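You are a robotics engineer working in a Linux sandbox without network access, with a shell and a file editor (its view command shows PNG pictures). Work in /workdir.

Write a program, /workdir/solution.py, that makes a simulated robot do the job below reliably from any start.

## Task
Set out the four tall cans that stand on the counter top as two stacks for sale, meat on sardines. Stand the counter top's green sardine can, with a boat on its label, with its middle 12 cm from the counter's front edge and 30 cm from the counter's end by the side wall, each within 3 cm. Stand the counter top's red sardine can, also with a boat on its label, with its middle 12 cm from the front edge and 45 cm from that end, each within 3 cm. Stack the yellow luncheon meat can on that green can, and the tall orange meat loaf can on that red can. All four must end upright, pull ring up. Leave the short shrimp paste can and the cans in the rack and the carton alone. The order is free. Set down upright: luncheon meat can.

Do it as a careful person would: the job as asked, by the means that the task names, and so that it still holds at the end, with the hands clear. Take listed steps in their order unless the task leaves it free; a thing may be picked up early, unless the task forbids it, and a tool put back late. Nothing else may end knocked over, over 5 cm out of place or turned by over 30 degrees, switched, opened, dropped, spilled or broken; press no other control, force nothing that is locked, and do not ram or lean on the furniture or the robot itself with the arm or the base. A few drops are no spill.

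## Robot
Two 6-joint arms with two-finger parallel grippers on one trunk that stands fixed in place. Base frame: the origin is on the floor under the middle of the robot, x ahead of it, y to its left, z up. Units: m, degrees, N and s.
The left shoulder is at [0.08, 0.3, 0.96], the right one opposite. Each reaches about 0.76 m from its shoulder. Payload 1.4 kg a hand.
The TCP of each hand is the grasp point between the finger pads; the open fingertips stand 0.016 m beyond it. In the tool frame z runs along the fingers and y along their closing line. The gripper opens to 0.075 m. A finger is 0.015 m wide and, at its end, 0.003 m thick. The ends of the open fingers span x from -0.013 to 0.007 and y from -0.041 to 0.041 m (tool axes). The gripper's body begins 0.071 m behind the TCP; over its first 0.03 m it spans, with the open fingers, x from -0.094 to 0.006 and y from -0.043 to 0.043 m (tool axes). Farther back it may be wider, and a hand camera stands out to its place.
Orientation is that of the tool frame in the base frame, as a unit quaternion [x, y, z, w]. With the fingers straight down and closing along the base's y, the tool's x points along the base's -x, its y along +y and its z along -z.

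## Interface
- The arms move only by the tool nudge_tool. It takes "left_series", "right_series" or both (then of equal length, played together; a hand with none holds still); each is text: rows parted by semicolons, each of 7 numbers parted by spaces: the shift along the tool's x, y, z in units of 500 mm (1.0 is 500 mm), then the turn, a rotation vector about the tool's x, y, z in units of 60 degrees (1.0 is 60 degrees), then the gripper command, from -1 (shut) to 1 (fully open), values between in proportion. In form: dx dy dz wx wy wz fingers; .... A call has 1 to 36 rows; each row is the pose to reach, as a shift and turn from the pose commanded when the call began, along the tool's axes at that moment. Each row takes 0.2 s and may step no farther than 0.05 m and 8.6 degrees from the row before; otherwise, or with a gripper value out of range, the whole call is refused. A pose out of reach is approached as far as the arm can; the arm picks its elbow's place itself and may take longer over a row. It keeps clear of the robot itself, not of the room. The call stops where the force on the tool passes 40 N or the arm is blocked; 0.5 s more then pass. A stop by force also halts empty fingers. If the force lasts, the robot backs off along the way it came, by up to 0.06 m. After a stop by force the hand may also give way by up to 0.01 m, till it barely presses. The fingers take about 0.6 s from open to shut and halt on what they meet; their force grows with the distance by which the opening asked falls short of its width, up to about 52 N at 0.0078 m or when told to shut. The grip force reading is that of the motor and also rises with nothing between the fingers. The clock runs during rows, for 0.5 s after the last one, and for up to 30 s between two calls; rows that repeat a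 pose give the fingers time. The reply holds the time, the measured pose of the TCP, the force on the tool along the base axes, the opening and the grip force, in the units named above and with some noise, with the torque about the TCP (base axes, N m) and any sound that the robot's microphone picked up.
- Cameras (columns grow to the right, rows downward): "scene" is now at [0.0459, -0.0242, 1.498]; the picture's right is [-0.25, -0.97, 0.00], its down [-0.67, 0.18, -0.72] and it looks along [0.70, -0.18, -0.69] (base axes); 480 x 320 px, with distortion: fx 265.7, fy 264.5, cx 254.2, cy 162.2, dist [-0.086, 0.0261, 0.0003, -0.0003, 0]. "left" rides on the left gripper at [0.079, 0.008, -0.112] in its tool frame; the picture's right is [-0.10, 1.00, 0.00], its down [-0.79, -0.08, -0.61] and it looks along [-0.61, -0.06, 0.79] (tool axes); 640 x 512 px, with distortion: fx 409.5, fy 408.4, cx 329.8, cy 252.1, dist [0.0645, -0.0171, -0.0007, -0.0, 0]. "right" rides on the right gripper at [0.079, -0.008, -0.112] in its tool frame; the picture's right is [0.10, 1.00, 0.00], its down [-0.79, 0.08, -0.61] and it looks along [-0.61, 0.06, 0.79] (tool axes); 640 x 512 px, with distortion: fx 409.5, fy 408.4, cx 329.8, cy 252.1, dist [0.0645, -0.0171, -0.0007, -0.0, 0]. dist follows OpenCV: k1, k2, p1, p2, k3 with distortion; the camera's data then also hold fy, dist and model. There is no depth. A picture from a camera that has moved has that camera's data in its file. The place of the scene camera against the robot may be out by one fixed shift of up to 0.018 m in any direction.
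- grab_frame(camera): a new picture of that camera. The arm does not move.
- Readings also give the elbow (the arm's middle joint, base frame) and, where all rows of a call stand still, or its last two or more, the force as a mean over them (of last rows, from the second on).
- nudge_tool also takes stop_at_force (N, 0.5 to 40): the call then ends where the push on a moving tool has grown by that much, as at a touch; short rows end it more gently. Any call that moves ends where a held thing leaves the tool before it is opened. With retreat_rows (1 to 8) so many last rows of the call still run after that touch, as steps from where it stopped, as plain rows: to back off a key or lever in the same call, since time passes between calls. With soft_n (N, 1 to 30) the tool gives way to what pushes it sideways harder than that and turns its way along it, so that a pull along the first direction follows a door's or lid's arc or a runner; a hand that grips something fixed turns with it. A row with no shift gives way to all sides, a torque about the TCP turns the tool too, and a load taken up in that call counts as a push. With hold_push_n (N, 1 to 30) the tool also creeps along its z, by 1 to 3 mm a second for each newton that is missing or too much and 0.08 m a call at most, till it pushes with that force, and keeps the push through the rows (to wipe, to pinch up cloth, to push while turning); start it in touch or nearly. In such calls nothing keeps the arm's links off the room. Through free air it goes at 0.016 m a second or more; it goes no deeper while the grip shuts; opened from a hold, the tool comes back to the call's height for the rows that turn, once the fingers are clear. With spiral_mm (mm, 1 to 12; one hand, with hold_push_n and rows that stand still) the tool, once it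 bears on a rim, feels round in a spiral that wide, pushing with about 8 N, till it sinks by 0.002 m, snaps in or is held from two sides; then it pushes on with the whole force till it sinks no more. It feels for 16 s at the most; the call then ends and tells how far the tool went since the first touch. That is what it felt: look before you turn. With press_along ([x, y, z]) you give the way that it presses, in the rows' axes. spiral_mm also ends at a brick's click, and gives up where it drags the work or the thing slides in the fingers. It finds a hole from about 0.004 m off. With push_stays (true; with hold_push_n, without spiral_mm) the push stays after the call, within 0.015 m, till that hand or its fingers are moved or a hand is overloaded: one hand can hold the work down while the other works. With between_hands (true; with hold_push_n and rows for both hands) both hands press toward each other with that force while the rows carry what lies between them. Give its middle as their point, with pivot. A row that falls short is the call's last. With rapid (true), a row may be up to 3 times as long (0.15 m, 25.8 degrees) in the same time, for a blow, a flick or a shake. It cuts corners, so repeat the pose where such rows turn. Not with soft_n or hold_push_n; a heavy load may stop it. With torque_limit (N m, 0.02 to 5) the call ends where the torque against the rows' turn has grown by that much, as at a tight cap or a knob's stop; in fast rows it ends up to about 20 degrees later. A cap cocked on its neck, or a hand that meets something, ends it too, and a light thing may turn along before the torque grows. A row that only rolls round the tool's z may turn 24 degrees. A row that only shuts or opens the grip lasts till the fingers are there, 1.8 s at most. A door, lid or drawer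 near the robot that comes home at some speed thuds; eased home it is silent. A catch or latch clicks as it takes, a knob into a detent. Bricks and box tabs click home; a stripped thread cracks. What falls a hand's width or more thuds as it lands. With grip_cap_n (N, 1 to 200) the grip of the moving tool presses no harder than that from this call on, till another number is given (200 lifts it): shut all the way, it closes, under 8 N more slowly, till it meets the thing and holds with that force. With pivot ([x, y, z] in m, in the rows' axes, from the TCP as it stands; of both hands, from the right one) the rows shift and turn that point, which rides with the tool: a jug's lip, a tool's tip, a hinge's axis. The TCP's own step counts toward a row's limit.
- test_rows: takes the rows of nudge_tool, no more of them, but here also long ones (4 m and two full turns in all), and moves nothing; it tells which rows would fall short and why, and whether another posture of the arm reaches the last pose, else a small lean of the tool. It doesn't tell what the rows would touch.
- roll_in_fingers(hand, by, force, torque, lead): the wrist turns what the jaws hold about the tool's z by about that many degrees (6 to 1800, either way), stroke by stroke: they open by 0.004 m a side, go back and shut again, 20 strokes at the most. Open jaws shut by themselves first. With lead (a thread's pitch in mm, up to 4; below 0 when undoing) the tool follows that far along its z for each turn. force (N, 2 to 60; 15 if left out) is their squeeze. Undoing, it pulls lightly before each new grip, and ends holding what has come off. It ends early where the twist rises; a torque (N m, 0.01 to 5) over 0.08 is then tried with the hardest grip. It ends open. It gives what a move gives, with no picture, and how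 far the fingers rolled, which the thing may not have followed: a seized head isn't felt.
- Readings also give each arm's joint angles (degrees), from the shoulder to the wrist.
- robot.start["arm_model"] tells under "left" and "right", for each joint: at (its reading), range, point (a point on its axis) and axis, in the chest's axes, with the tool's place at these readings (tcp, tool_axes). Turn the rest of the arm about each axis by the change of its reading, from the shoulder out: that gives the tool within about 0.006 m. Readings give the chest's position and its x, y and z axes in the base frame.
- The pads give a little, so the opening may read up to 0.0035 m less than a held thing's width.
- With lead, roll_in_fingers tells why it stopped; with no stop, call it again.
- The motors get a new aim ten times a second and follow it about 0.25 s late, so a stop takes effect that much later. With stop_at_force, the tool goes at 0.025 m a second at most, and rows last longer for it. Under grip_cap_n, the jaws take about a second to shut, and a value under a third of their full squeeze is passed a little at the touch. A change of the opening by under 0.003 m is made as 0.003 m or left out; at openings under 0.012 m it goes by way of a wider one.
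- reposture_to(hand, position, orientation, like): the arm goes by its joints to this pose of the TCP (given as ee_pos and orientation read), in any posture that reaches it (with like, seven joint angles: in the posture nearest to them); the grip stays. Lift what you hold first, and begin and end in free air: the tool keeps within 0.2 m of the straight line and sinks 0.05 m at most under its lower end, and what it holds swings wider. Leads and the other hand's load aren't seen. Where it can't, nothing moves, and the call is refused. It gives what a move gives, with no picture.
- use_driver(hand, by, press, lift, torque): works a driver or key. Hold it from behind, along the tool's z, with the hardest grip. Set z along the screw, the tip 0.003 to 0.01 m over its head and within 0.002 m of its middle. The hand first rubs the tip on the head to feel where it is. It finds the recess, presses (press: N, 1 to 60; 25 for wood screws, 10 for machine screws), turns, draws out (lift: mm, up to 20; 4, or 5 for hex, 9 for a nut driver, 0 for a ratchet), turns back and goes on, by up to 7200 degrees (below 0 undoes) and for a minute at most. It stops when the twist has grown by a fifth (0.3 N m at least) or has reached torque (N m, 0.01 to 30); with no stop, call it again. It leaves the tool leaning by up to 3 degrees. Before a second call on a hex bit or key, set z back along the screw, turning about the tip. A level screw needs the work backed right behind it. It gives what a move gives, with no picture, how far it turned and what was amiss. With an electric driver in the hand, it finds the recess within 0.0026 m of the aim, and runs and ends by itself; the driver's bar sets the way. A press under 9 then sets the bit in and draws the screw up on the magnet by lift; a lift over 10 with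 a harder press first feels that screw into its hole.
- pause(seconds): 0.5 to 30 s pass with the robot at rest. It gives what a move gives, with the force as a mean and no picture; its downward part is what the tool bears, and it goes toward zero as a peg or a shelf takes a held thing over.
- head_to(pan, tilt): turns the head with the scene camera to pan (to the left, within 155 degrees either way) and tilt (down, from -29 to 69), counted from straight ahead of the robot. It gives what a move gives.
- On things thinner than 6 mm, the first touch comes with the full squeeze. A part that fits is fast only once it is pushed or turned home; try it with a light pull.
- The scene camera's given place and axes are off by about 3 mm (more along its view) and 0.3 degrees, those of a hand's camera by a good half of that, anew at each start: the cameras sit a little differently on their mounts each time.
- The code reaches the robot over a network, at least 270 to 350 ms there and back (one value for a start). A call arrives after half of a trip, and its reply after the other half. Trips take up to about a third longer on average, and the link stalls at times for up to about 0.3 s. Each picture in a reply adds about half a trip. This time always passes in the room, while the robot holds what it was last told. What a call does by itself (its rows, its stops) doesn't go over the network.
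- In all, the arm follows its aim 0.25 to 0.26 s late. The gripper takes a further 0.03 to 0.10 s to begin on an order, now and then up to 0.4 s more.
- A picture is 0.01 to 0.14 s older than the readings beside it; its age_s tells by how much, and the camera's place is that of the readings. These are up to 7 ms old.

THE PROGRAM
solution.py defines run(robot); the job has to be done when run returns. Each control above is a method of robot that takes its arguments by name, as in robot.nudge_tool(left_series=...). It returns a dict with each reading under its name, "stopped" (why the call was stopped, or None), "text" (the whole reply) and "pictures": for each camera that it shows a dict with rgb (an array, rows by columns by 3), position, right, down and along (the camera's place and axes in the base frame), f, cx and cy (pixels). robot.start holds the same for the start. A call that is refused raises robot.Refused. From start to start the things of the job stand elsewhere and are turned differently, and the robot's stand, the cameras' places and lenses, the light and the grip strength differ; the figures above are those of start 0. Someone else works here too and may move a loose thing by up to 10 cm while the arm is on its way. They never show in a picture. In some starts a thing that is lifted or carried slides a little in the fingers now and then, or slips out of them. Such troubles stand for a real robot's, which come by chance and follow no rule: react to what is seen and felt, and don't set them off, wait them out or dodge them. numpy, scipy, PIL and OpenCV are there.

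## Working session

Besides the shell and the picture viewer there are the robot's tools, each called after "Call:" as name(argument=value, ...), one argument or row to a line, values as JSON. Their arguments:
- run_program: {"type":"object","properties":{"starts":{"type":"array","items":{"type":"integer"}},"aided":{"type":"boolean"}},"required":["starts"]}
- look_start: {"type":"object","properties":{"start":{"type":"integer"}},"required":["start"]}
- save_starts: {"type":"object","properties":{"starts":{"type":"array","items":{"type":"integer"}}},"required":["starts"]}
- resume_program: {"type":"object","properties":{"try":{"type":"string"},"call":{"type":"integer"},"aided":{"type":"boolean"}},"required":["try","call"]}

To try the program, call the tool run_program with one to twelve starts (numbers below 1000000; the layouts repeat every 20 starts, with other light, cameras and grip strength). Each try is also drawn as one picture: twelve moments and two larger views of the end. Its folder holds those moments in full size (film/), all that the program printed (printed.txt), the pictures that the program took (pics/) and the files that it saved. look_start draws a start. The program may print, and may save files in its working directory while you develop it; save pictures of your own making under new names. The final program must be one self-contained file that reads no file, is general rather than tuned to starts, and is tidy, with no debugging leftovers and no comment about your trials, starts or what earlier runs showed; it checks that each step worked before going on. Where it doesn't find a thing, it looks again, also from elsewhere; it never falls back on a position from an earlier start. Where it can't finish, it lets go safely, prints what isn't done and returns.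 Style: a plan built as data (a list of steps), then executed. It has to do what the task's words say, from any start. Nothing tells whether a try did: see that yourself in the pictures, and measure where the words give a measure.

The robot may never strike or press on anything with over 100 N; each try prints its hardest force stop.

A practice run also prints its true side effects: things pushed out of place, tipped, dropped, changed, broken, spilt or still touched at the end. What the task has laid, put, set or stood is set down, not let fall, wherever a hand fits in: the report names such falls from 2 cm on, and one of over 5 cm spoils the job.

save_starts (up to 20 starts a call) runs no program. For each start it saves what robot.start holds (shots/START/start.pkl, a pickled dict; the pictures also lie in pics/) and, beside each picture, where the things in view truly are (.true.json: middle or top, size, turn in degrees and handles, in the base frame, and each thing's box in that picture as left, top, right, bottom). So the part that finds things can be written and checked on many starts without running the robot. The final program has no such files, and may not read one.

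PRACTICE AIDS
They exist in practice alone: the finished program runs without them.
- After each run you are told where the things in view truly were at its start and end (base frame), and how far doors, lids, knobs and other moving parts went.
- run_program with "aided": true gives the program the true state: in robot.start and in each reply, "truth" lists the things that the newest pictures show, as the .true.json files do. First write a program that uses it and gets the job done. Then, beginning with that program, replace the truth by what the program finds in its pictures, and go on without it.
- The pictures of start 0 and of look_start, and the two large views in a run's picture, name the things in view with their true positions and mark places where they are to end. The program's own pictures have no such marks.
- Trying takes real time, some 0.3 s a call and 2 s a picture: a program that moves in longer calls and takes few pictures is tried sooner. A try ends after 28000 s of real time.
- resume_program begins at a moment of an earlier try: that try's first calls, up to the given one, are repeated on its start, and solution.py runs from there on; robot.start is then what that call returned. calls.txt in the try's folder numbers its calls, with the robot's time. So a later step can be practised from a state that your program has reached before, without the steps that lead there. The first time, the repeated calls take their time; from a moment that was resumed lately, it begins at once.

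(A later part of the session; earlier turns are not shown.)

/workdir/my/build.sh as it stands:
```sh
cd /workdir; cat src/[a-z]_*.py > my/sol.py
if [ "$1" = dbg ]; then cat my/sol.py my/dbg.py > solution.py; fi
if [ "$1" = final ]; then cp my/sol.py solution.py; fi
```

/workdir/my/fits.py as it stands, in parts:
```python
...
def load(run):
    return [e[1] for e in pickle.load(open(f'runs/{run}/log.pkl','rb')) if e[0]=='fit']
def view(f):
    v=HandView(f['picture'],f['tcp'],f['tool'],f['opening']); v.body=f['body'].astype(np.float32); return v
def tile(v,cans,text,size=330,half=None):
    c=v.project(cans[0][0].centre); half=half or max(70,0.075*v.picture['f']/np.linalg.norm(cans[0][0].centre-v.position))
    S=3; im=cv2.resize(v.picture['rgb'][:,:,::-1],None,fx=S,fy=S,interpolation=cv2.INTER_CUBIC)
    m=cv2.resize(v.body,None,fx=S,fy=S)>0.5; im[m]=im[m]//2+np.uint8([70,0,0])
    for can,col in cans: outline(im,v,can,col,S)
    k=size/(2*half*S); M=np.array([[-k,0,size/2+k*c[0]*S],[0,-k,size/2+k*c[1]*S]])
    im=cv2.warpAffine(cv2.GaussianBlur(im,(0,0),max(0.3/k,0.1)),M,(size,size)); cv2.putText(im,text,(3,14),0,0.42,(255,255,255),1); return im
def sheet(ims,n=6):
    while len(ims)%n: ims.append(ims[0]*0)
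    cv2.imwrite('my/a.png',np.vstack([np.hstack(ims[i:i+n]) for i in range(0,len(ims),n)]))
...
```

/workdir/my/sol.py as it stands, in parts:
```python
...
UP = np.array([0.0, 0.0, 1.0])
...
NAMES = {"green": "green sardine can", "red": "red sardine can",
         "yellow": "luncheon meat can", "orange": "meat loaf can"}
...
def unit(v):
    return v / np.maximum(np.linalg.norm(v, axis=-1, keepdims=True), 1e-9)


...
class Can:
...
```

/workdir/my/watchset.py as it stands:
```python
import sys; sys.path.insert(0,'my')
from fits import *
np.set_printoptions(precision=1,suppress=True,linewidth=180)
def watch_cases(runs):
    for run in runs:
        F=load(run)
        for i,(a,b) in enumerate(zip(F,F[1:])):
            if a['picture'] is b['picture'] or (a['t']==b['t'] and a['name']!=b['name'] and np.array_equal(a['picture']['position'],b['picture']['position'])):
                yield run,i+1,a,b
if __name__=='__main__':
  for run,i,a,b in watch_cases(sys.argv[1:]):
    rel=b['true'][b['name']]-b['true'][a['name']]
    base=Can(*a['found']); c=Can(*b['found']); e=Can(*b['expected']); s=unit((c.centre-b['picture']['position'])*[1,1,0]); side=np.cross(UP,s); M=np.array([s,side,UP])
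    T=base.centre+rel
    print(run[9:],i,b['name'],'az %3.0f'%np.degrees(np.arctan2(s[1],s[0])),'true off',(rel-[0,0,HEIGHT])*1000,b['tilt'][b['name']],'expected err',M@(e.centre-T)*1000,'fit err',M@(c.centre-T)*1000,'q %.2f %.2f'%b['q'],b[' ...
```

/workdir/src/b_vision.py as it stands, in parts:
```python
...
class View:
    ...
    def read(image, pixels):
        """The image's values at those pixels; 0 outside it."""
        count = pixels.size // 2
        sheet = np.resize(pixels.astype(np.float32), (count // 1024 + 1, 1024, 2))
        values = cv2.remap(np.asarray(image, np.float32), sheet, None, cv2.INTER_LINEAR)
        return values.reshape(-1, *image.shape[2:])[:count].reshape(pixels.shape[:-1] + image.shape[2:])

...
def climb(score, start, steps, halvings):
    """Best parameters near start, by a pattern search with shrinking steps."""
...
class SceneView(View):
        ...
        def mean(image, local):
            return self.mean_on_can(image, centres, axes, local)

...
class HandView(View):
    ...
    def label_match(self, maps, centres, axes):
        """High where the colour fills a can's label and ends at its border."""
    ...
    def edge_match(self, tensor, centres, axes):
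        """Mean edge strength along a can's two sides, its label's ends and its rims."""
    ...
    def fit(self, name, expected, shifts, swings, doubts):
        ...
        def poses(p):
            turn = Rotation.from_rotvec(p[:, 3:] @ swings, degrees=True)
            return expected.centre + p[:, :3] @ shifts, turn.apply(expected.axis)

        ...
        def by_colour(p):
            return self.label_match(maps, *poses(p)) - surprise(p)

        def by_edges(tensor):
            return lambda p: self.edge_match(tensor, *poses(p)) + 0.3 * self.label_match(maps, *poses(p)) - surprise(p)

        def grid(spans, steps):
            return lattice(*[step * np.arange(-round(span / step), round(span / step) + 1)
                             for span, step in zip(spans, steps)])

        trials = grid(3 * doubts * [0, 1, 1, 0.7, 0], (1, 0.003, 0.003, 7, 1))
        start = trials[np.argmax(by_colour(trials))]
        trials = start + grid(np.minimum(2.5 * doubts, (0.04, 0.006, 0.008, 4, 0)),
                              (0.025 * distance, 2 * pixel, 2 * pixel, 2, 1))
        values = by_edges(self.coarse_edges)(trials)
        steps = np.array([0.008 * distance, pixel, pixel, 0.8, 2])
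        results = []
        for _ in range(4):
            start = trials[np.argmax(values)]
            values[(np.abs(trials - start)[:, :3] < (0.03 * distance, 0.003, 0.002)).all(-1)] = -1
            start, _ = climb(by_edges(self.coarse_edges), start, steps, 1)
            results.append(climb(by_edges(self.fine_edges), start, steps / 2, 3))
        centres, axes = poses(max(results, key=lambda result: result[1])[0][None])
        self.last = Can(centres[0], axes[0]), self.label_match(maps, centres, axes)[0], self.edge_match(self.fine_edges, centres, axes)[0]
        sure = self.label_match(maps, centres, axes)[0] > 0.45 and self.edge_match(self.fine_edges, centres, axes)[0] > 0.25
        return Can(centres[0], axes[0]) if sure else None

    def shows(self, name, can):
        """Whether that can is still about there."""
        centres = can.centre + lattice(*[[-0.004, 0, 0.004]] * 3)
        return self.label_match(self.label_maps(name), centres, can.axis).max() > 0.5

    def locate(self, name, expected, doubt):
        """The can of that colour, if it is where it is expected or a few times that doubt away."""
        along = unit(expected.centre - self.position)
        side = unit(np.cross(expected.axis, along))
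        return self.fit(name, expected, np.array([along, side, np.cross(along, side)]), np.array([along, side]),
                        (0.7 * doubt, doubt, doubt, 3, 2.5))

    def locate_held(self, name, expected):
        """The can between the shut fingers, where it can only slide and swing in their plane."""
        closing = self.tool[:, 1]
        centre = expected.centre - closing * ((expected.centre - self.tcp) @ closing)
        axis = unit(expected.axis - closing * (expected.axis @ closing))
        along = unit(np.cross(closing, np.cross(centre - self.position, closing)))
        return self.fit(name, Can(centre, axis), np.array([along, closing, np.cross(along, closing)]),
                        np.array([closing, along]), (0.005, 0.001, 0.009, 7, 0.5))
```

View /workdir/start0/pics/000_scene.png

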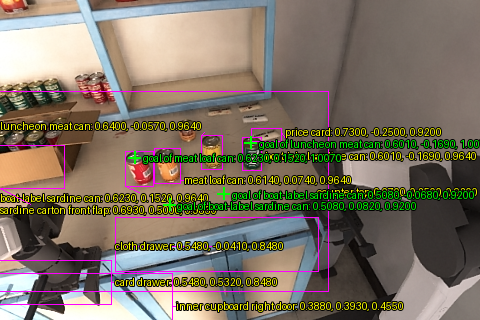

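```bash
cd /workdir; ls runs runs/007_start0 | head -60; python my/watchset.py 007_start0 007_start1 007_start4 007_start6 | head -90
```

```text
runs:
002_start1
003_start1
004_start4
005_start0
005_start10
005_start2
005_start3
005_start5
005_start7
005_start8
005_start9
006_start0
006_start1
006_start4
006_start6
007_start0
007_start1
007_start4
007_start6

runs/007_start0:
calls.txt
film
film.png
log.pkl
pics
printed.txt
solution.py
trace.txt
0 23 yellow az -20 true off [-4.   3.  23.5] 1 expected err [ 4.4 -0.8  0.8] fit err [ 6.7  2.2 -1.3] q 0.88 0.30 True
0 25 yellow az -61 true off [-4.   3.  23.5] 1 expected err [4.  2.  1.1] fit err [ 4.7 -1.5 -1.2] q 0.86 0.33 True
0 27 yellow az -61 true off [ 0.   1.  24.5] 1 expected err [ 1.8 -0.4 -1.5] fit err [ 2.4 -0.9 -2. ] q 0.82 0.32 True
0 37 orange az  16 true off [-4.  -3.  23.5] 1 expected err [3.3 2.2 0.4] fit err [-1.4 -1.7  0.2] q 0.86 0.37 True
0 39 orange az  56 true off [-4.  -3.  23.5] 1 expected err [4.3 0.5 0.4] fit err [ 4.9  2.5 -0.6] q 0.35 0.30 False
0 49 orange az  21 true off [ 2.  -3.  22.5] 1 expected err [-2.   3.7  3.2] fit err [-3.1  0.7  0.1] q 0.66 0.30 True
0 51 orange az  54 true off [ 2.  -3.  21.5] 1 expected err [0.6 4.8 3.7] fit err [ -1.6  -6.2 -14.3] q 0.40 0.18 False
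0 61 orange az  22 true off [-1.  -2.  17.5] 1 expected err [0.3 1.4 7.5] fit err [-2.1  0.6  0.3] q 0.63 0.33 True
0 63 orange az  54 true off [-1.  -2.  17.5] 1 expected err [1.1 1.6 7.7] fit err [  3.  -11.1  -0.4] q 0.33 0.20 False
0 111 orange az  16 true off [-2.  -3.  20.5] 1 expected err [1.7 2.1 3.4] fit err [-2.1  0.4  0.4] q 0.81 0.44 True
0 113 orange az  57 true off [-2.  -3.  20.5] 1 expected err [2.6 1.5 3.3] fit err [ 3.   4.5 -0.1] q 0.44 0.36 False
0 123 orange az  26 true off [ 3.  -4.  22.5] 1 expected err [-1.7  2.4  4.5] fit err [-1.6  0.4  0.8] q 0.48 0.33 True
0 125 orange az  56 true off [ 3.  -5.  23.5] 1 expected err [0.4 4.  3.8] fit err [ 3.5  3.7 -0.8] q 0.31 0.31 False
0 135 orange az  21 true off [-1.  -4.  19.5] 1 expected err [0.5 3.6 3.1] fit err [-3.7  0.8  1.4] q 0.45 0.33 True
0 137 orange az  57 true off [-1.  -4.  19.5] 1 expected err [2.2 3.4 2.8] fit err [1.6 4.3 1.1] q 0.30 0.31 False
0 155 orange az  21 true off [-2.  -3.  22.5] 1 expected err [0.3 2.9 2.6] fit err [-2.9  0.7  1.4] q 0.65 0.29 True
0 157 orange az  54 true off [-2.  -3.  23.5] 1 expected err [1.9 2.7 1.9] fit err [  1.7  -9.5 -17.2] q 0.43 0.19 False
1 25 yellow az -27 true off [ 2.   3.  23.5] 1 expected err [ 1.5 -4.8  0.5] fit err [-0.8  1.5 -0.9] q 0.91 0.28 True
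1 27 yellow az -65 true off [ 1.   2.  23.5] 1 expected err [ 4.2 -3.6  0.2] fit err [ 3.  -5.5 -1.4] q 0.82 0.32 True
1 29 yellow az -66 true off [ 2.  -3.  24.5] 1 expected err [-2.8 -2.7 -1.4] fit err [-3.6 -6.5  0.4] q 0.82 0.30 True
1 46 yellow az -25 true off [-1.   3.  22.5] 1 expected err [ 0.9 -1.9  1.6] fit err [-0.2  2.  -0.2] q 0.90 0.29 True
1 48 yellow az -66 true off [-1.   3.  22.5] 1 expected err [ 2.2 -2.8  1.4] fit err [-0.7 -6.8 -0.5] q 0.82 0.29 True
1 50 yellow az -66 true off [ 0.   0.  23.5] 1 expected err [-2.6 -3.4  0.3] fit err [-1.4 -7.  -0.1] q 0.83 0.31 True
1 60 orange az  57 true off [ 1.  -5.  22.5] 3 expected err [ 2.4  2.4 -2.6] fit err [0.  0.8 0.2] q 0.54 0.29 True
1 62 orange az  20 true off [ 0.  -5.  22.5] 3 expected err [ 1.4  2.8 -2.6] fit err [ 1.3 -0.1  2.1] q 0.82 0.25 False
1 72 orange az  27 true off [-3.   5.  21.5] 2 expected err [ 0.5 -5.9  3.5] fit err [ 3.8  0.5 -0.6] q 0.67 0.32 True
1 74 orange az  57 true off [-3.   5.  21.5] 2 expected err [-4.  -5.1  3.7] fit err [ -6.1   0.4 -14.8] q 0.44 0.21 False
1 84 orange az  18 true off [-5.   6.  22.5] 2 expected err [ 1.9 -6.8  1.3] fit err [2.  0.4 1.8] q 0.92 0.29 True
1 86 orange az  58 true off [-5.   6.  23.5] 2 expected err [-4.2 -6.4  0.7] fit err [-5.9 -0.4  0.8] q 0.43 0.26 False
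1 96 orange az  22 true off [-3.   5.  22.5] 2 expected err [ 0.9 -5.6  2.4] fit err [1.1 1.5 1.1] q 0.89 0.30 True
1 98 orange az  58 true off [-4.   5.  22.5] 2 expected err [-2.7 -5.6  2.3] fit err [-3.1  0.8  0.9] q 0.40 0.25 False
1 108 orange az  22 true off [-1.   3.  22.5] 4 expected err [ 0.7 -2.7  1.5] fit err [2.6 0.9 1.4] q 0.87 0.30 True
1 110 orange az  57 true off [-1.   3.  22.5] 4 expected err [-1.9 -2.3  1.8] fit err [1.9 1.3 0.1] q 0.38 0.23 False
1 120 orange az  22 true off [ 1.   2.  23.5] 1 expected err [ 0.4 -1.4  0.8] fit err [3.7 0.7 1.3] q 0.88 0.28 True
1 122 orange az  56 true off [ 1.   2.  24.5] 1 expected err [-0.9 -1.  -0.2] fit err [ 2.5  1.  -1.2] q 0.33 0.27 False
1 132 orange az  16 true off [ 0.   1.  22.5] 4 expected err [1.4 0.2 1.2] fit err [2.7 1.  1.3] q 0.91 0.29 True
1 134 orange az  57 true off [ 0.   1.  23.5] 4 expected err [ 0.7 -0.8  0.3] fit err [ 2.2  1.8 -0.3] q 0.41 0.26 False
1 144 orange az  22 true off [ 1.   2.  23.5] 2 expected err [-0.6 -1.6  1.3] fit err [2.2 1.2 1.4] q 0.89 0.28 True
1 146 orange az  57 true off [ 1.   2.  23.5] 2 expected err [-2.1 -0.4  1.2] fit err [ 1.   1.7 -0.7] q 0.36 0.25 False
1 156 orange az  22 true off [-1.   3.  22.5] 4 expected err [ 2.2 -3.1  1.6] fit err [4.1 0.3 1.3] q 0.88 0.30 True
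1 158 orange az  57 true off [ 0.   3.  22.5] 4 expected err [-1.5 -3.   1.9] fit err [0.4 1.1 0.5] q 0.42 0.24 False
1 168 orange az  22 true off [-2.   0.  24.5] 2 expected err [ 1.8 -1.3  0.9] fit err [5.5 1.4 0.7] q 0.85 0.29 True
1 170 orange az  57 true off [-2.   0.  24.5] 2 expected err [-0.4 -1.7  0.7] fit err [  0.6   2.5 -19.2] q 0.46 0.22 False
6 23 yellow az -27 true off [-3.   1.  21.5] 0 expected err [1.9 1.4 1.2] fit err [ 0.8  1.  -1. ] q 0.88 0.30 True
6 25 yellow az -62 true off [-3.   1.  21.5] 0 expected err [0.2 0.2 1.2] fit err [ 0.7 -5.3 -1.2] q 0.81 0.24 False
6 35 yellow az -26 true off [-2.   5.  20.5] 1 expected err [ 3.  -4.4  2.4] fit err [ 1.6 -1.2 -0.2] q 0.83 0.28 True
6 37 yellow az -61 true off [-2.   5.  20.5] 1 expected err [ 4.  -4.1  2.3] fit err [ 4.5 -7.6 -2.7] q 0.83 0.23 False
6 47 yellow az -26 true off [ 1.   6.  20.5] 0 expected err [ 1.5 -5.8  1.8] fit err [-0.1 -0.3 -1. ] q 0.85 0.30 True
6 49 yellow az -61 true off [ 1.   6.  20.5] 0 expected err [ 4.  -6.4  1.8] fit err [ 5.6 -7.4 -1.9] q 0.80 0.23 False
6 59 yellow az -26 true off [-3.   6.  21.5] 1 expected err [ 4.8 -5.7  2. ] fit err [ 3.  -1.4  4.3] q 0.79 0.30 True
6 61 yellow az -61 true off [-3.   5.  22.5] 1 expected err [ 5.6 -3.3  1.3] fit err [ 4.  -7.  -2.6] q 0.85 0.24 False
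6 71 yellow az -26 true off [ 2.   6.  20.5] 0 expected err [-0.5 -6.1  2. ] fit err [ 0.2 -0.9  1. ] q 0.83 0.30 True
6 73 yellow az -60 true off [ 2.   6.  21.5] 0 expected err [ 2.4 -7.   1.1] fit err [ 0.4 -7.  -1.4] q 0.83 0.23 False
6 83 yellow az -26 true off [-2.   4.  20.5] 0 expected err [ 2.6 -2.4  1.9] fit err [ 1.  -0.8  4.4] q 0.80 0.31 True
6 85 yellow az -62 true off [-2.   4.  20.5] 0 expected err [ 2.8 -2.7  1.6] fit err [ 2.9 -7.9 -1.9] q 0.85 0.23 False
6 95 yellow az -26 true off [ 1.   5.  22.5] 1 expected err [ 1.3 -3.7  2.1] fit err [-0.3 -0.2 -0.9] q 0.86 0.28 True
6 97 yellow az -61 true off [ 1.   5.  23.5] 1 expected err [ 2.4 -4.2  1.3] fit err [ 4.3 -6.8 -2.2] q 0.84 0.23 False
6 107 yellow az -25 true off [ 4.   4.  21.5] 0 expected err [-3.1 -5.3  1.8] fit err [-4.2 -1.1  1.3] q 0.87 0.31 True
6 109 yellow az -60 true off [ 4.   4.  21.5] 0 expected err [-0.  -7.9  1.9] fit err [ 1.3 -7.5 -1.1] q 0.76 0.22 False
6 119 yellow az -26 true off [-2.   5.  21.5] 0 expected err [ 1.2 -4.2  2.3] fit err [-0.4 -1.  -0.3] q 0.86 0.28 True
6 121 yellow az -61 true off [-2.   5.  21.5] 0 expected err [ 2.3 -4.5  2.3] fit err [ 4.9 -7.6 -2.4] q 0.82 0.23 False
6 131 yellow az -26 true off [ 3.   5.  23.5] 1 expected err [-1.4 -5.2  2.2] fit err [-2.4 -0.1 -0.5] q 0.88 0.31 True
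6 133 yellow az -60 true off [ 3.   5.  23.5] 1 expected err [ 1.1 -7.   2. ] fit err [ 0.9 -7.2 -1. ] q 0.80 0.24 False
6 143 yellow az -26 true off [-1.   3.  22.5] 0 expected err [ 0.6 -2.8  1.4] fit err [ 1.5 -0.8  4.1] q 0.79 0.31 True
6 145 yellow az -62 true off [-2.   3.  23.5] 1 expected err [ 1.6 -3.2  1.3] fit err [ 1.4 -7.4 -1.8] q 0.86 0.23 False
6 155 yellow az -26 true off [-2.   6.  22.5] 1 expected err [ 3.8 -4.7  1.5] fit err [ 0.4 -0.9  4.5] q 0.80 0.30 True
6 157 yellow az -61 true off [-2.   6.  22.5] 1 expected err [ 5.4 -3.7  1.4] fit err [ 7.3 -7.8 -2.7] q 0.86 0.23 False
6 167 yellow az -25 true off [ 2.   6.  21.5] 0 expected err [-0.8 -6.4  2.7] fit err [-1.2 -0.7 -0.7] q 0.82 0.31 True
6 169 yellow az -61 true off [ 2.   6.  21.5] 0 expected err [ 2.4 -7.8  2.8] fit err [ 2.5 -7.6 -0.8] q 0.81 0.24 False
6 179 yellow az -26 true off [-2.   4.  23.5] 0 expected err [ 1.5 -2.8  0.4] fit err [ 0.8 -1.6  3.9] q 0.80 0.30 True
6 181 yellow az -62 true off [-3.   4.  22.5] 0 expected err [ 2.7 -2.5  0.9] fit err [ 2.  -7.8 -2. ] q 0.86 0.23 False
```

```bash
cd /workdir; for r in runs/00[4-7]*; do echo == $r; grep -h -B2 "TRUE moved" $r/trace.txt 2>/dev/null | cut -c1-150 | head -12; done
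```

```text
== runs/004_start4
== runs/005_start0
== runs/005_start10
== runs/005_start2
== runs/005_start3
== runs/005_start5
== runs/005_start7
== runs/005_start8
== runs/005_start9
== runs/006_start0
== runs/006_start1
== runs/006_start4
FINGERS 1 yellow [440.0, -28.0, 1052.0] 3 -> [439.0, -24.0, 1047.0] 11 op 0.0749
292s left move [-62.6, 265.2, 67.7] err [-1.2, 2.6, 2.3] [0.5, -0.1, -0.2] shift [-0.9, 18.1, -8.2] op 0.0749
295s    TRUE moved green [460.0, -64.0, 964.0] -> [464.0, -67.0, 964.0] 0
295s    TRUE moved yellow [439.0, -24.0, 1047.0] -> [399.0, -28.0, 947.0] 90
== runs/006_start6
== runs/007_start0
89s left move [0.0, 0.0, 24.0] err [0.6, -0.1, -0.8] [-0.1, 0.4, 0.2] shift [20.8, 8.0, -0.1] op 0.0528
  fit red OK d [-0.3, -0.3, 0.2] tilt [0.3, -0.4] q 0.91 0.44 vs true [18.0, 5.8, 0.2] 0
93s    TRUE moved green [509.0, -68.0, 964.0] -> [507.0, 73.0, 979.0] 1
93s left move [-117.2, -76.2, 0.6] err [-0.2, -1.7, -4.4] [0.1, 0.4, -0.2] shift [20.8, 8.0, -0.1] op 0.0529
93s    TRUE moved green [507.0, 73.0, 979.0] -> [509.0, -68.0, 964.0] 0
93s    TRUE moved green [509.0, -68.0, 964.0] -> [507.0, 73.0, 979.0] 1
  fit red OK d [0.0, -0.5, -0.2] tilt [1.0, -0.4] q 0.88 0.41 vs true [-100.4, -73.8, -3.7] 0
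96s    TRUE moved green [507.0, 73.0, 979.0] -> [509.0, -68.0, 964.0] 0
96s    TRUE moved green [509.0, -68.0, 964.0] -> [506.0, 75.0, 968.0] 1
96s left move [-0.2, 1.9, -10.4] err [0.1, 1.7, -0.4] [-0.1, -0.0, 0.1] shift [20.8, 8.0, -0.1] op 0.0529
97s    TRUE moved green [506.0, 75.0, 968.0] -> [509.0, -68.0, 964.0] 0
97s    TRUE moved green [509.0, -68.0, 964.0] -> [506.0, 75.0, 967.0] 1
== runs/007_start1
17s right move [87.6, 187.7, -66.9] err [-0.8, 0.3, -0.8] [-0.1, 0.3, 0.5] shift [0.0, 0.0, 0.0] op 0.0751
  fit green OK d [12.8, -0.6, -2.2] tilt [-0.3, 0.6] q 0.78 0.40 vs true [1.9, 1.9, -2.4] 0
20s    TRUE moved green [520.0, -86.0, 964.0] -> [477.0, -28.0, 964.0] 0
== runs/007_start4
16s right move [141.5, 105.1, -71.4] err [-0.5, 2.3, -1.4] [0.2, 0.2, 0.3] shift [0.0, 0.0, 0.0] op 0.0749
  fit green OK d [6.7, 3.0, -8.8] tilt [0.1, 1.7] q 0.81 0.42 vs true [3.7, 0.7, -9.0] 0
19s    TRUE moved green [563.0, -162.0, 964.0] -> [566.0, -227.0, 964.0] 0
== runs/007_start6
```

```bash
cd /workdir; cat > my/w1.py <<'E'
import sys; sys.path.insert(0,'my')
from fits import *
ims=[]
for run,idx in (('007_start6',(23,25,59)),('007_start0',(49,51,123)),('007_start1',(60,62,74))):
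    F=load(run)
    for i in idx:
        f=F[i]; v=view(f); b=F[i-1]
        ims.append(tile(v,[(Can(*f['found']),(255,0,255)),(Can(*b['found']),(0,255,0))],'%s %d %s %.2f %.2f'%(run[9:],i,f['name'],*f['q']),size=480,half=170))
sheet(ims,3)
E
python my/w1.py
```

```text
(no output)
```

View /workdir/my/a.png

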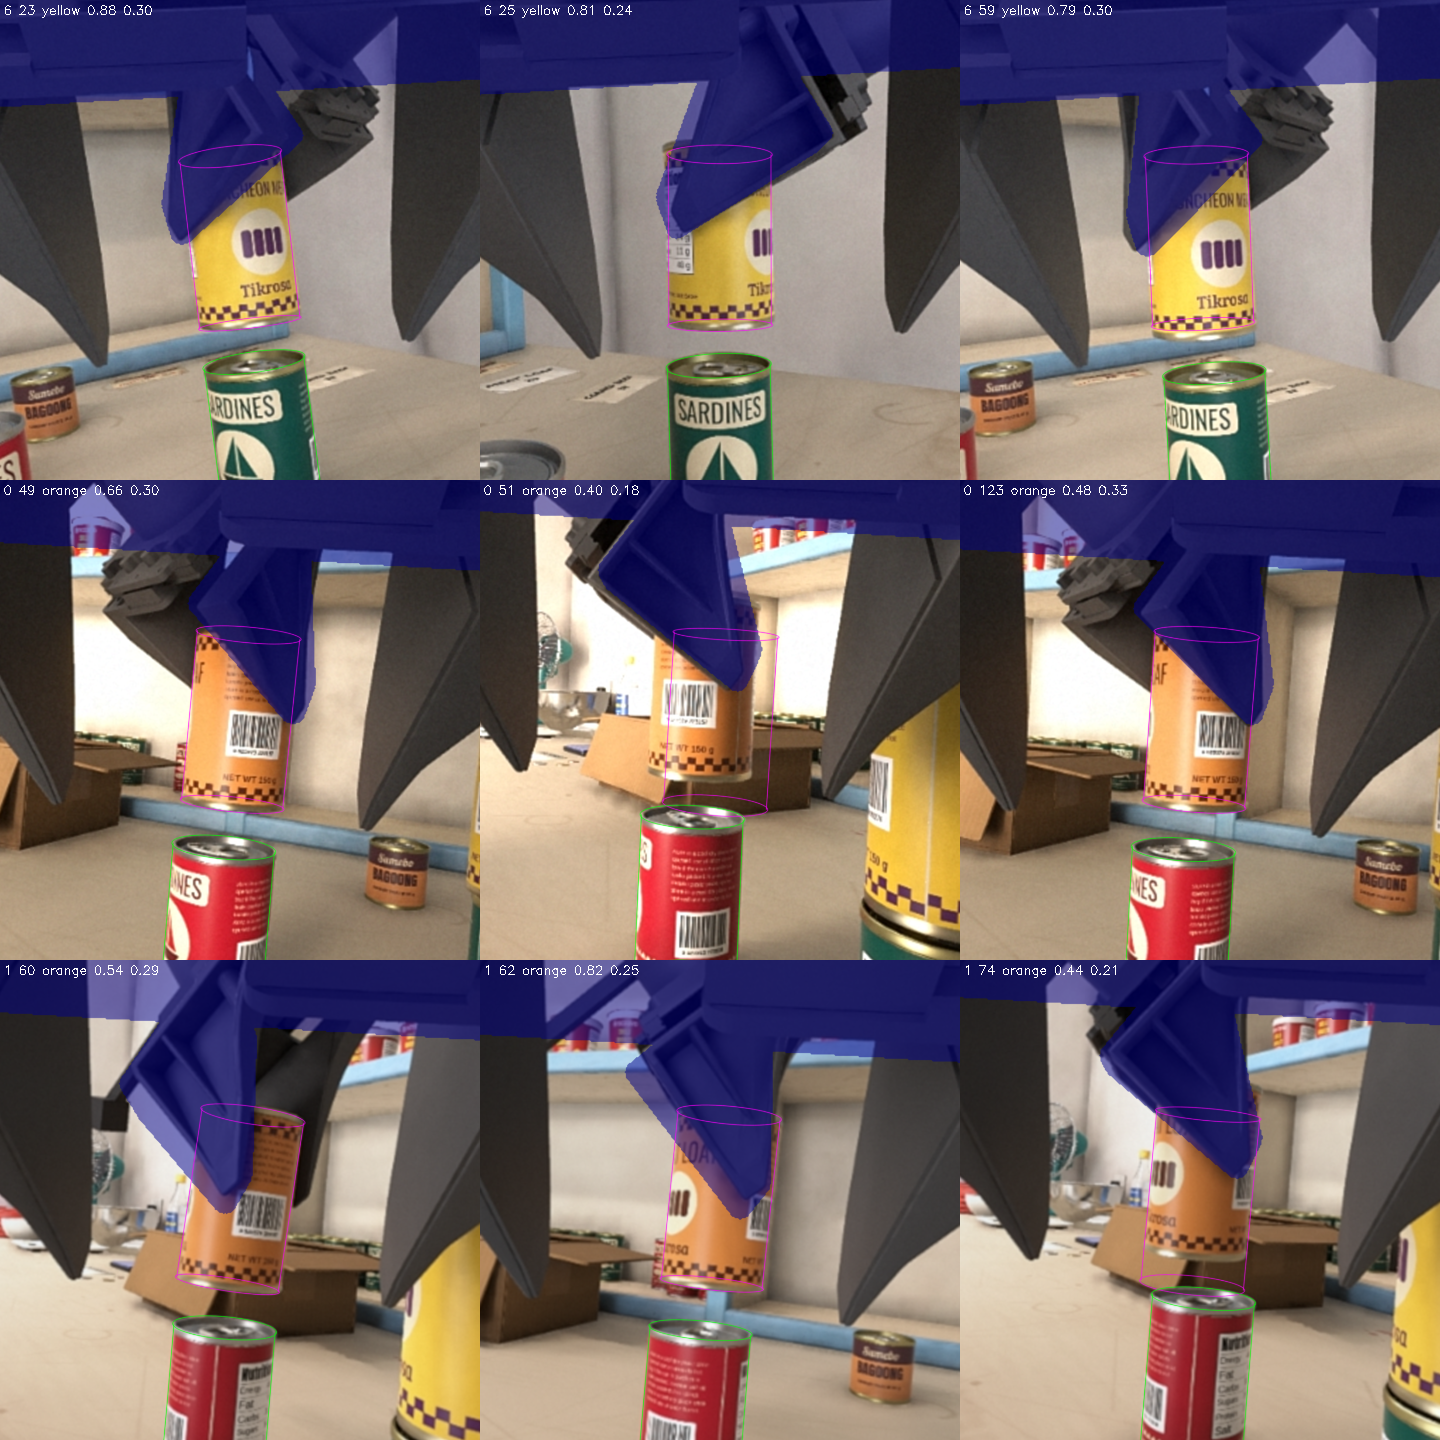

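```bash
cd /workdir; python - <<'E'
import json,glob,pickle,numpy as np
for s in range(20):
    f=glob.glob(f'shots/{s}/**/*scene*.true.json',recursive=True)[0]
    T=json.load(open(f))
    T=T if isinstance(T,list) else T['things']
    c=[np.array(t['top'])-[0.282,0.618,0] for t in T if t['name']=='counter top'][0]
    print(s,np.round(c[:2],2),[(t['name'][:4],int(1000*(t['centre'][0]-c[0])),int(1000*(t['centre'][1]-c[1])),t.get('tilt')) for t in T if t['name'][:4] in('boat','lunc','meat')])
st=pickle.load(open('shots/0/start.pkl','rb'))
m=st['arm_model']['right']
for k in m: print(k,np.round(m[k],3).tolist())
E
sed -n 1,80p runs/007_start4/trace.txt | cut -c1-170 | sed -n 14,60p; cat runs/004_start4/printed.txt | tail -20 | cut -c1-200
```

```text
0 [ 0.39 -0.37] [('boat', 212, 198, 0), ('boat', 234, 520, 0), ('lunc', 251, 311, 0), ('meat', 225, 442, 0)]
1 [ 0.34 -0.32] [('boat', 182, 232, 0), ('boat', 190, 521, 0), ('lunc', 241, 318, 0), ('meat', 222, 429, 0)]
2 [ 0.34 -0.42] [('boat', 211, 230, 0), ('boat', 186, 552, 0), ('lunc', 241, 317, 0), ('meat', 224, 443, 0)]
  fit green OK d [-0.8, 2.3, -1.1] tilt [1.0, 0.7] q 0.85 0.42 vs true [-3.1, -0.6, -1.3] 0
31s right move [40.6, 22.4, -19.3] err [2.9, -0.7, 2.1] [-0.1, -0.4, -0.1] shift [-5.1, -6.8, 9.9] op 0.0749
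  fit green OK d [0.6, -0.8, 1.6] tilt [1.1, 1.0] q 0.86 0.42 vs true [-1.7, -3.7, 1.4] 0
34s right move [28.7, 18.1, -18.8] err [-0.2, 0.6, -0.6] [-0.2, -0.2, 0.1] shift [-5.6, -6.2, 8.3] op 0.0749
  fit green OK d [0.5, -0.5, 1.3] tilt [0.7, 0.2] q 0.87 0.41 vs true [-1.8, -3.4, 1.0] 0
36s right move [24.1, 12.3, -11.9] err [0.9, -0.2, 0.1] [-0.2, -0.0, 0.1] shift [-6.1, -5.7, 7.0] op 0.0749
  fit green OK d [1.3, 0.1, 0.6] tilt [2.2, 1.2] q 0.85 0.43 vs true [-1.0, -2.8, 0.3] 0
39s right move [31.6, 18.3, -17.9] err [-1.4, -0.9, 1.0] [0.2, 0.1, 0.0] shift [-7.4, -5.7, 6.4] op 0.0749
FINGERS -1 green [566.0, -227.0, 964.0] 0 -> [566.0, -227.0, 964.0] 0 op 0.0523
  fit green OK d [0.1, -0.1, 1.4] tilt [1.2, 0.7] q 0.86 0.41 vs true [-2.3, -2.9, 1.2] 0
45s right move [0.0, 0.0, 24.0] err [0.0, -0.3, -3.8] [-0.1, 0.1, 0.1] shift [-7.5, -5.7, 5.0] op 0.0523
  fit green OK d [0.2, -0.3, -0.2] tilt [1.2, 0.7] q 0.87 0.44 vs true [-2.2, -3.5, 0.8] 0
50s right move [-110.5, 158.6, 4.0] err [4.7, 2.4, 13.8] [1.2, -2.2, 0.2] shift [-7.5, -5.7, 5.0] op 0.0515
  fit green NONE d [-4.9, -2.1, -30.5] tilt [-3.4, -1.6] q 0.63 0.21 vs true [-7.3, -1.8, 3.9] 8
54s right move [46.4, -121.9, -13.8] err [2.0, 5.6, 12.0] [1.3, -1.9, 1.0] shift [-7.5, -5.7, 5.0] op 0.0515
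56s right move [-2.0, -5.6, -27.0] err [8.2, 6.0, 25.5] [2.0, -4.7, 0.8] shift [-7.5, -5.7, 5.0] op 0.0515
57s right move [-8.2, -6.0, -25.5] err [7.9, 5.7, 24.6] [1.8, -4.4, 0.7] shift [-7.5, -5.7, 5.0] op 0.0515
59s right move [-7.9, -5.7, -24.6] err [8.8, 5.6, 23.2] [2.0, -4.4, 0.5] shift [-7.5, -5.7, 5.0] op 0.0515
61s right move [-8.8, -5.6, -23.2] err [9.6, 10.0, 26.6] [3.4, -4.9, 1.0] shift [-7.5, -5.7, 5.0] op 0.0515
   TRUE yellow-down3 yellow [0.453, -0.071, 1.053] 1 [1.009, 1.098]
yellow-down4 right t 137.0 err mm [1.  0.4 1. ] deg [ 0.1 -0.2 -0. ] F [2.3, 0.6, 1.2] stop None [] 0.0526 [26.0, 3.0, 0.0, 101.0, 20.2, 76.6, -9.1]
   TRUE yellow-down4 yellow [0.454, -0.07, 1.052] 1 [1.007, 1.096]
yellow-open right 0.0749 0.3 [0.4623, -0.0694, 1.0581] [3.3, 1.1, 1.2] None
   TRUE yellow-open yellow [0.455, -0.07, 1.051] 0 [1.007, 1.095]
yellow-out right t 142.5 err mm [2.7 2.6 6.3] deg [ 0.8 -1.2 -0.4] F [2.1, 0.4, 1.5] stop None [] 0.0749 [22.3, -11.3, 0.0, 109.1, 23.9, 73.7, -10.7]
yellow-out2 right t 144.5 err mm [-0.5  0.1 -0.5] deg [-0.1  0.1  0.2] F [2.1, 1.3, 1.6] stop None [] 0.0749 [19.7, -16.9, 0.0, 111.3, 29.3, 71.3, -12.9]
park right t 146.8 err mm [ 0.7 -1.3  0.6] deg [-0.1  0.1  0.1] F [2.2, 1.1, 2.0] stop None [] 0.0749 [-7.3, -35.2, 0.0, 117.9, 43.6, 75.8, -10.2]
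park left t 149.4 err mm [ 5.2 -2.4  2.2] deg [ 0.1 -0.4 -0.5] F [-1.7, -2.3, -3.2] stop None [] 0.0749 [-6.0, -34.7, 0.0, 117.8, 42.6, 76.6, -9.7]
orange-far left t 153.3 err mm [-3.1  1.4  0.9] deg [-0.2  0.2  0.4] F [-5.5, 1.8, -0.7] stop None [] 0.0749 [10.1, 4.5, 0.0, 101.5, 21.4, 63.9, -18.2]
orange-mid left t 156.0 err mm [ 0.9 -0.1  0.9] deg [ 0.  -0.4 -0.6] F [-6.3, 1.4, -1.9] stop None [] 0.0749 [14.5, 16.7, 0.0, 88.6, 20.7, 66.8, -16.3]
orange-pre left t 158.2 err mm [ 5.8 -0.6 14.2] deg [-0.8 -1.9 -0.1] F [0.2, 0.0, 4.2] stop None [] 0.0749 [15.0, 19.7, 0.0, 95.3, 9.1, 67.4, -15.3]
orange-at left t 161.0 err mm [ -4.2   0.  -11.2] deg [0.2 0.9 0.2] F [-4.6, 2.6, -0.8] stop None [] 0.0749 [19.0, 33.3, 0.0, 79.4, 13.4, 71.0, -12.9]
orange-shut left 0.0526 55.2 [0.5926, 0.069, 0.9684] [-4.9, 1.8, 0.0] None
orange-lift left t 165.7 err mm [ -6.    2.6 -12.9] deg [ 1.   2.5 -0. ] F [-5.6, 2.6, -3.6] stop None [] 0.0526 [19.0, 33.6, 0.0, 74.2, 21.4, 71.2, -12.9]
   TRUE orange-lift orange [0.585, 0.074, 0.976] 3 [0.93, 1.021]
orange-lift2 left t 168.8 err mm [ 4.3 -4.  -5.6] deg [-0.1 -0.7  0.2] F [-0.1, -0.9, -0.4] stop stopped in row 6 (left hand): the held thing left the tool; the commanded pose is now the measured one 
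   TRUE orange-lift2 orange [0.555, 0.094, 0.964] 0 [0.92, 1.007]
observe right t 172.1 err mm [-1.4 -2.7 -4.5] deg [-0.5  0.8 -0.7] F [-1.6, -0.8, -2.4] stop None [] 0.0749 [34.0, -19.4, 0.0, 114.8, 32.2, 73.5, -12.0]
LOST orangeTraceback (most recent call last):
  File "<stdin>", line 6, in <module>
IndexError: list index out of range
```

```bash
cd /workdir; python - <<'E'
import json,glob,pickle,numpy as np
for s in range(20):
    f=glob.glob(f'shots/{s}/**/*scene*.true.json',recursive=True)[0]
    T=json.load(open(f))
    T=T if isinstance(T,list) else T['things']
    print(s,[(t['name'][:4],int(1000*(t['centre'][0])),int(1000*(t['centre'][1])),t.get('tilt')) for t in T if t['name'][:4] in('boat','lunc','meat')])
st=pickle.load(open('shots/0/start.pkl','rb'))
m=st['arm_model']['right']
for k in m: print(k,np.round(m[k],3).tolist())
E
cat my/t_lanes.py | head -20; cat my/t_plan.py
```

```text
0 [('boat', 601, -169, 0), ('boat', 623, 152, 0), ('lunc', 640, -57, 0), ('meat', 614, 74, 0)]
1 [('boat', 520, -86, 0), ('boat', 528, 203, 0), ('lunc', 580, 0, 0), ('meat', 560, 111, 0)]
2 [('boat', 549, -187, 0), ('boat', 524, 134, 0), ('lunc', 580, -100, 0), ('meat', 563, 25, 0)]
3 [('boat', 537, -115, 0), ('boat', 534, 229, 0), ('lunc', 574, 1, 0), ('meat', 587, 106, 0)]
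4 [('boat', 563, -162, 0), ('boat', 557, 152, 0), ('lunc', 580, -35, 0), ('meat', 592, 73, 0)]
5 [('boat', 548, -133, 0), ('boat', 548, 188, 0), ('lunc', 568, -37, 0), ('meat', 563, 82, 0)]
6 [('boat', 603, -104, 0), ('boat', 590, 220, 0), ('lunc', 645, -8, 0), ('meat', 644, 132, 0)]
7 [('boat', 539, -218, 0), ('boat', 527, 131, 0), ('lunc', 582, -114, 0), ('meat', 568, 11, 0)]
8 [('boat', 551, -139, 0), ('boat', 544, 185, 0), ('lunc', 577, -58, 0), ('meat', 581, 78, 0)]
9 [('boat', 556, -159, 0), ('boat', 539, 182, 0), ('lunc', 590, -31, 0), ('meat', 574, 81, 0)]
10 [('boat', 545, -118, 0), ('boat', 522, 203, 0), ('lunc', 571, -15, 0), ('meat', 580, 120, 0)]
11 [('boat', 529, -160, 0), ('boat', 526, 181, 0), ('lunc', 565, -65, 0), ('meat', 584, 82, 0)]
12 [('boat', 547, -66, 0), ('boat', 525, 250, 0), ('lunc', 577, 35, 0), ('meat', 580, 170, 0)]
13 [('boat', 539, -181, 0), ('boat', 533, 129, 0), ('lunc', 575, -90, 0), ('meat', 571, 23, 0)]
14 [('boat', 529, -162, 0), ('boat', 551, 162, 0), ('lunc', 578, -63, 0), ('meat', 561, 68, 0)]
15 [('boat', 545, -135, 0), ('boat', 576, 173, 0), ('lunc', 600, -48, 0), ('meat', 599, 70, 0)]
16 [('boat', 588, -181, 0), ('boat', 603, 111, 0), ('lunc', 630, -100, 0), ('meat', 614, 21, 0)]
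17 [('boat', 542, -93, 0), ('boat', 533, 232, 0), ('lunc', 568, -14, 0), ('meat', 569, 130, 0)]
18 [('boat', 538, -131, 0), ('boat', 530, 187, 0), ('lunc', 565, -32, 0), ('meat', 589, 79, 0)]
19 [('boat', 522, -149, 0), ('boat', 500, 170, 0), ('lunc', 543, -69, 0), ('meat', 549, 67, 0)]
at [-0.24, 7.92, 0.0, 118.35, 53.43, 90.33, -0.27]
range [[-148.0, 173.0], [-88.0, 118.0], [0.0, 0.0], [2.0, 175.0], [-88.0, 88.0], [2.0, 178.0], [-118.0, 118.0]]
point [[0.06, -0.3, -0.041], [0.08, -0.3, 0.0], [0.08, -0.3, 0.0], [0.116, -0.3, 0.262], [0.349, -0.301, 0.165], [0.389, -0.301, 0.091], [0.35, -0.301, 0.056]]
axis [[0.0, 0.0, 1.0], [0.004, 1.0, 0.0], [0.0, 0.0, 0.0], [0.004, 1.0, 0.0], [0.004, 1.0, 0.0], [-1.0, 0.004, -0.005], [0.005, -0.006, -1.0]]
import sys,time,json; sys.path.insert(0,'my')
from sol import *
import sol
from t_scene import names
import pickle
np.set_printoptions(linewidth=200,suppress=True,precision=1)
def setup(s):
    class R: start=pickle.load(open(f'shots/{s}/start.pkl','rb'))
    T=json.load(open(f'shots/{s}/pics/000_scene.true.json'))['things']
    fl=[t for t in T if 'front flap' in t['name']]; ct=[t for t in T if t['name']=='counter top']
    c=np.array(ct[0]['top'][:2]) if ct else np.array(fl[0]['centre'][:2])-[0.023,0.25]
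    J=Job(R); J.counter=Counter(np.r_[c-[0.282,0.618],0.92],np.array([1.,0,0]),np.array([0,1.,0]))
    for h in J.hands:
        p=J.park_pose(h); h.readings[h.side+'_ee_pos']=p.tcp; h.readings[h.side+'_orientation']=Rotation.from_matrix(p.tool).as_quat()
    J.cans={k:standing(t['centre']) for k,t in names(T).items()}; J.cans['short']=standing(J.counter.point(0.40,0.38),height=SHORT_HEIGHT)
    return J
if __name__=='__main__':
  for sink,tl in ((0,0),(0,100),(0.09,80),(0.17,60),(0.26,30),(0.3,0)):
    def back(self,d):
        return Pose(self.tcp-d*(self.tool[...,2]-sink*self.tool[...,0]),self.tool@Rotation.from_rotvec([0,tl*d,0],degrees=True).as_matrix())
import sys,time,json; sys.path.insert(0,'my')
from sol import *
from t_scene import names
import pickle
for s in range(20):
    class R: start=pickle.load(open(f'shots/{s}/start.pkl','rb'))
    T=json.load(open(f'shots/{s}/pics/000_scene.true.json'))['things']
    fl=[t for t in T if 'front flap' in t['name']]; ct=[t for t in T if t['name']=='counter top']
    c=np.array(ct[0]['top'][:2]) if ct else np.array(fl[0]['centre'][:2])-[0.023,0.25]
    J=Job(R); J.counter=Counter(np.r_[c-[0.282,0.618],0.92],np.array([1.,0,0]),np.array([0,1.,0]))
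    for h in J.hands:
        p=J.park_pose(h); h.readings[h.side+'_ee_pos']=p.tcp; h.readings[h.side+'_orientation']=Rotation.from_matrix(p.tool).as_quat()
    J.cans={k:standing(t['centre']) for k,t in names(T).items()}
    o='%2d %s'%(s,c); t0=time.time()
    for st in PLAN:
        g=st.goal(J); m=J.plan_move(st.can,g)
        if m is None: o+='| NONE'; J.cans[st.can]=g; continue
        h,grip,az=m; ob=J.obstacles(h,{st.can})
        m1,_=J.stance(h,grip,J.cans[st.can],ob); m2,az2=J.stance(h,grip,g,ob)
        o+='| %s p%2.0f az %3.0f %2.0f -> %3.0f %2.0f'%(h.side[0],np.degrees(np.arctan2(-grip.axis[0],-grip.axis[2])),az,m1*1000,az2,m2*1000)
        J.cans[st.can]=g
    print(o,'%.1fs'%(time.time()-t0))Traceback (most recent call last):
  File "<stdin>", line 9, in <module>
    return _wrapfunc(a, 'round', decimals=decimals, out=out)
    return _wrapit(obj, method, *args, **kwds)
    result = getattr(arr, method)(*args, **kwds)
numpy._core._exceptions._UFuncOutputCastingError: Cannot cast ufunc 'multiply' output from dtype('float64') to dtype('bool') with casting rule 'same_kind'
```

```bash
cd /workdir; python - <<'E'
import re
p='src/b_vision.py'; s=open(p).read()
old=s[s.index("        trials = grid(3 * doubts * [0, 1, 1, 0.7, 0]"):s.index("    def shows(self")]
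new='''        trials = grid(3 * doubts * [0, 1, 1, 0.7, 0], (1, 0.003, 0.003, 7, 1))
        around = grid(np.minimum(2.5 * doubts, (0.04, 0.006, 0.008, 4, 0)),
                      (0.025 * distance, 2 * pixel, 2 * pixel, 2, 1))
        trials = np.vstack([around, around + trials[np.argmax(by_colour(trials))]])
        values = by_edges(self.coarse_edges)(trials)
        steps = np.array([0.008 * distance, pixel, pixel, 0.8, 2])
        results = []
        for _ in range(4):
            start = trials[np.argmax(values)]
            values[(np.abs(trials - start)[:, :3] < (0.03 * distance, 0.003, 0.002)).all(-1)] = -1
            start, _ = climb(by_edges(self.coarse_edges), start, steps, 1)
            results.append(climb(by_edges(self.fine_edges), start, steps / 2, 3))
        centres, axes = poses(max(results, key=lambda result: result[1])[0][None])
        can = Can(centres[0], axes[0])
        return can if self.confirms(self.label_match(maps, centres, axes)[0],
                                    self.edge_match(self.fine_edges, centres, axes)[0], can) else None

    def confirms(self, label, edges, can):
        self.last = can, label, edges
        return label > 0.25 and edges + 0.3 * label > 0.36

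'''
s=s.replace(old,new).replace("(0.005, 0.001, 0.009, 7, 0.5)","(0.005, 0.001, 0.015, 9, 0.5)")
open(p,'w').write(s)
E
sh my/build.sh
cat > my/refit.py <<'E'
import sys; sys.path.insert(0,'my')
from fits import *
from multiprocessing import Pool
np.set_printoptions(precision=1,suppress=True,linewidth=180)
def one(a):
    run,i,f=a; v=view(f); e=Can(*f['expected']); held=f['args'][2][1]==0.001
    loc=(lambda n,c: v.locate_held(n,c)) if held else (lambda n,c: v.locate(n,c,f['args'][2][1]))
    t=time.time(); r=loc(f['name'],e); t=time.time()-t; L=v.last; neg=[]
    if i%4==0:
        for n in NAMES:
            if n!=f['name']: loc(n,e); neg.append((n,'name',)+v.last[1:])
        if not held:
            side=unit(np.cross(UP,e.centre-v.position))
            for sg in (-1,1):
                loc(f['name'],Can(e.centre+side*sg*(0.045+3*f['args'][2][1]),e.axis))
                if np.linalg.norm(v.last[0].centre-L[0].centre)>0.015: neg.append((f['name'],'shift%d'%sg)+v.last[1:])
    return dict(run=run,i=i,name=f['name'],held=held,doubt=f['args'][2][1],can=(L[0].centre,L[0].axis),q=L[1:],ok=r is not None,old=f['found'],oldq=f['q'],neg=neg,t=t,exp=f['expected'])
if __name__=='__main__':
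    jobs=[(run,i,f) for run in sys.argv[1:] for i,f in enumerate(load(run))]
    R=Pool(2).map(one,jobs); pickle.dump(R,open('my/refit.pkl','wb'))
    print(len(R),'mean t',np.mean([r['t'] for r in R]))
    for r in R:
        d=(r['can'][0]-r['old'][0])*1000
        if not r['ok'] or np.linalg.norm(d)>4 or r['q'][1]+0.3*r['q'][0]<0.42: print(r['run'],r['i'],r['name'],r['held'],r['doubt'],'d old',d,'d exp',(r['can'][0]-r['exp'][0])*1000,'q %.2f %.2f'%r['q'],'old %.2f %.2f'%r['oldq'],r['ok'])
    N=sorted([(n[3]+0.3*n[2],r['run'],r['i'],r['name'],n) for r in R for n in r['neg'] if n[2]>0.2],reverse=True)
    for n in N[:25]: print('NEG %.2f'%n[0],n[1:4],n[4][:2],'%.2f %.2f'%n[4][2:])
E
time OMP_NUM_THREADS=1 python my/refit.py 007_start0 007_start1 007_start4 007_start6
```

```text
520 mean t 0.9895104816326729
007_start0 39 orange False 0.006 d old [-0.  0.  0.] d exp [-1.3  1.7 -1. ] q 0.35 0.30 old 0.35 0.30 True
007_start0 51 orange False 0.006 d old [-5.2 10.9 14.1] d exp [ 2.5  2.8 -3.9] q 0.36 0.31 old 0.40 0.18 True
007_start0 63 orange False 0.006 d old [-12.4   9.1   5.1] d exp [-1.   3.3 -3. ] q 0.42 0.29 old 0.33 0.20 True
007_start0 125 orange False 0.006 d old [-1.2 -1.   0.6] d exp [ 0.9  1.4 -4. ] q 0.30 0.31 old 0.31 0.31 True
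007_start0 137 orange False 0.006 d old [-0.2 -0.2  0.1] d exp [-1.2 -0.3 -1.7] q 0.30 0.32 old 0.30 0.31 True
007_start0 157 orange False 0.006 d old [-12.3   7.9  17.4] d exp [-2.5  0.6 -1.8] q 0.30 0.29 old 0.43 0.19 True
007_start1 1 green False 0.006 d old [0. 0. 0.] d exp [ 0.9 -2.4  0.8] q 0.00 0.05 old 0.00 0.05 False
007_start1 74 orange False 0.006 d old [ 1.4  2.2 16.7] d exp [-4.4  3.4 -1.9] q 0.37 0.25 old 0.44 0.21 False
007_start1 86 orange False 0.006 d old [0. 0. 0.] d exp [-5.9  1.8  0.1] q 0.43 0.26 old 0.43 0.26 True
007_start1 98 orange False 0.006 d old [0.3 0.5 0. ] d exp [-5.3  3.6 -1.3] q 0.41 0.25 old 0.40 0.25 True
007_start1 110 orange False 0.006 d old [-1.3 -2.9  1.3] d exp [-2.3  2.3 -0.4] q 0.39 0.24 old 0.38 0.23 False
007_start1 122 orange False 0.006 d old [0. 0. 0.] d exp [ 0.3  3.9 -1. ] q 0.33 0.27 old 0.33 0.27 True
007_start1 134 orange False 0.006 d old [0.2 0.2 0.1] d exp [-1.1  3.  -0.6] q 0.41 0.26 old 0.41 0.26 True
007_start1 146 orange False 0.006 d old [0. 0. 0.] d exp [-0.1  3.8 -1.9] q 0.36 0.25 old 0.36 0.25 False
007_start1 158 orange False 0.006 d old [ 0.  0. -0.] d exp [-2.3  3.8 -1.3] q 0.42 0.24 old 0.42 0.24 True
007_start1 170 orange False 0.006 d old [ 1.7  1.3 18.5] d exp [-1.2  4.5 -1.4] q 0.32 0.26 old 0.46 0.22 False
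007_start4 1 green False 0.006 d old [0. 0. 0.] d exp [-0.9  2.2 -4.2] q -0.00 0.07 old -0.00 0.07 False
007_start4 8 green True 0.001 d old [ 9.6  4.2 -3.3] d exp [  4.7   2.1 -33.8] q 0.78 0.17 old 0.63 0.21 True
007_start6 61 yellow False 0.006 d old [ 1.6 -5.  -0.8] d exp [-2.5 -5.4 -4.7] q 0.82 0.24 old 0.85 0.24 True
007_start6 109 yellow False 0.006 d old [-3.6  7.8  2. ] d exp [-2.6  6.8 -0.9] q 0.68 0.25 old 0.76 0.22 True
NEG 0.44 ('007_start0', 40, 'orange') ('yellow', 'name') 0.26 0.36
real	9m24.191s
user	16m25.237s
sys	1m35.133s
```

```bash
cd /workdir; cat > my/w2.py <<'E'
import sys; sys.path.insert(0,'my')
from fits import *
R=pickle.load(open('my/refit.pkl','rb')); ims=[]
for run,i in (('007_start4',8),('007_start4',7),('007_start6',61),('007_start6',109),('007_start1',110),('007_start0',40)):
    f=load(run)[i]; r=[r for r in R if r['run']==run and r['i']==i][0]
    ims.append(tile(view(f),[(Can(*r['can']),(255,0,255))],'%s %d %.2f %.2f'%(run[9:],i,*r['q']),size=480,half=260 if r['held'] else 120))
sheet(ims,3)
E
python my/w2.py
```

```text
(no output)
```

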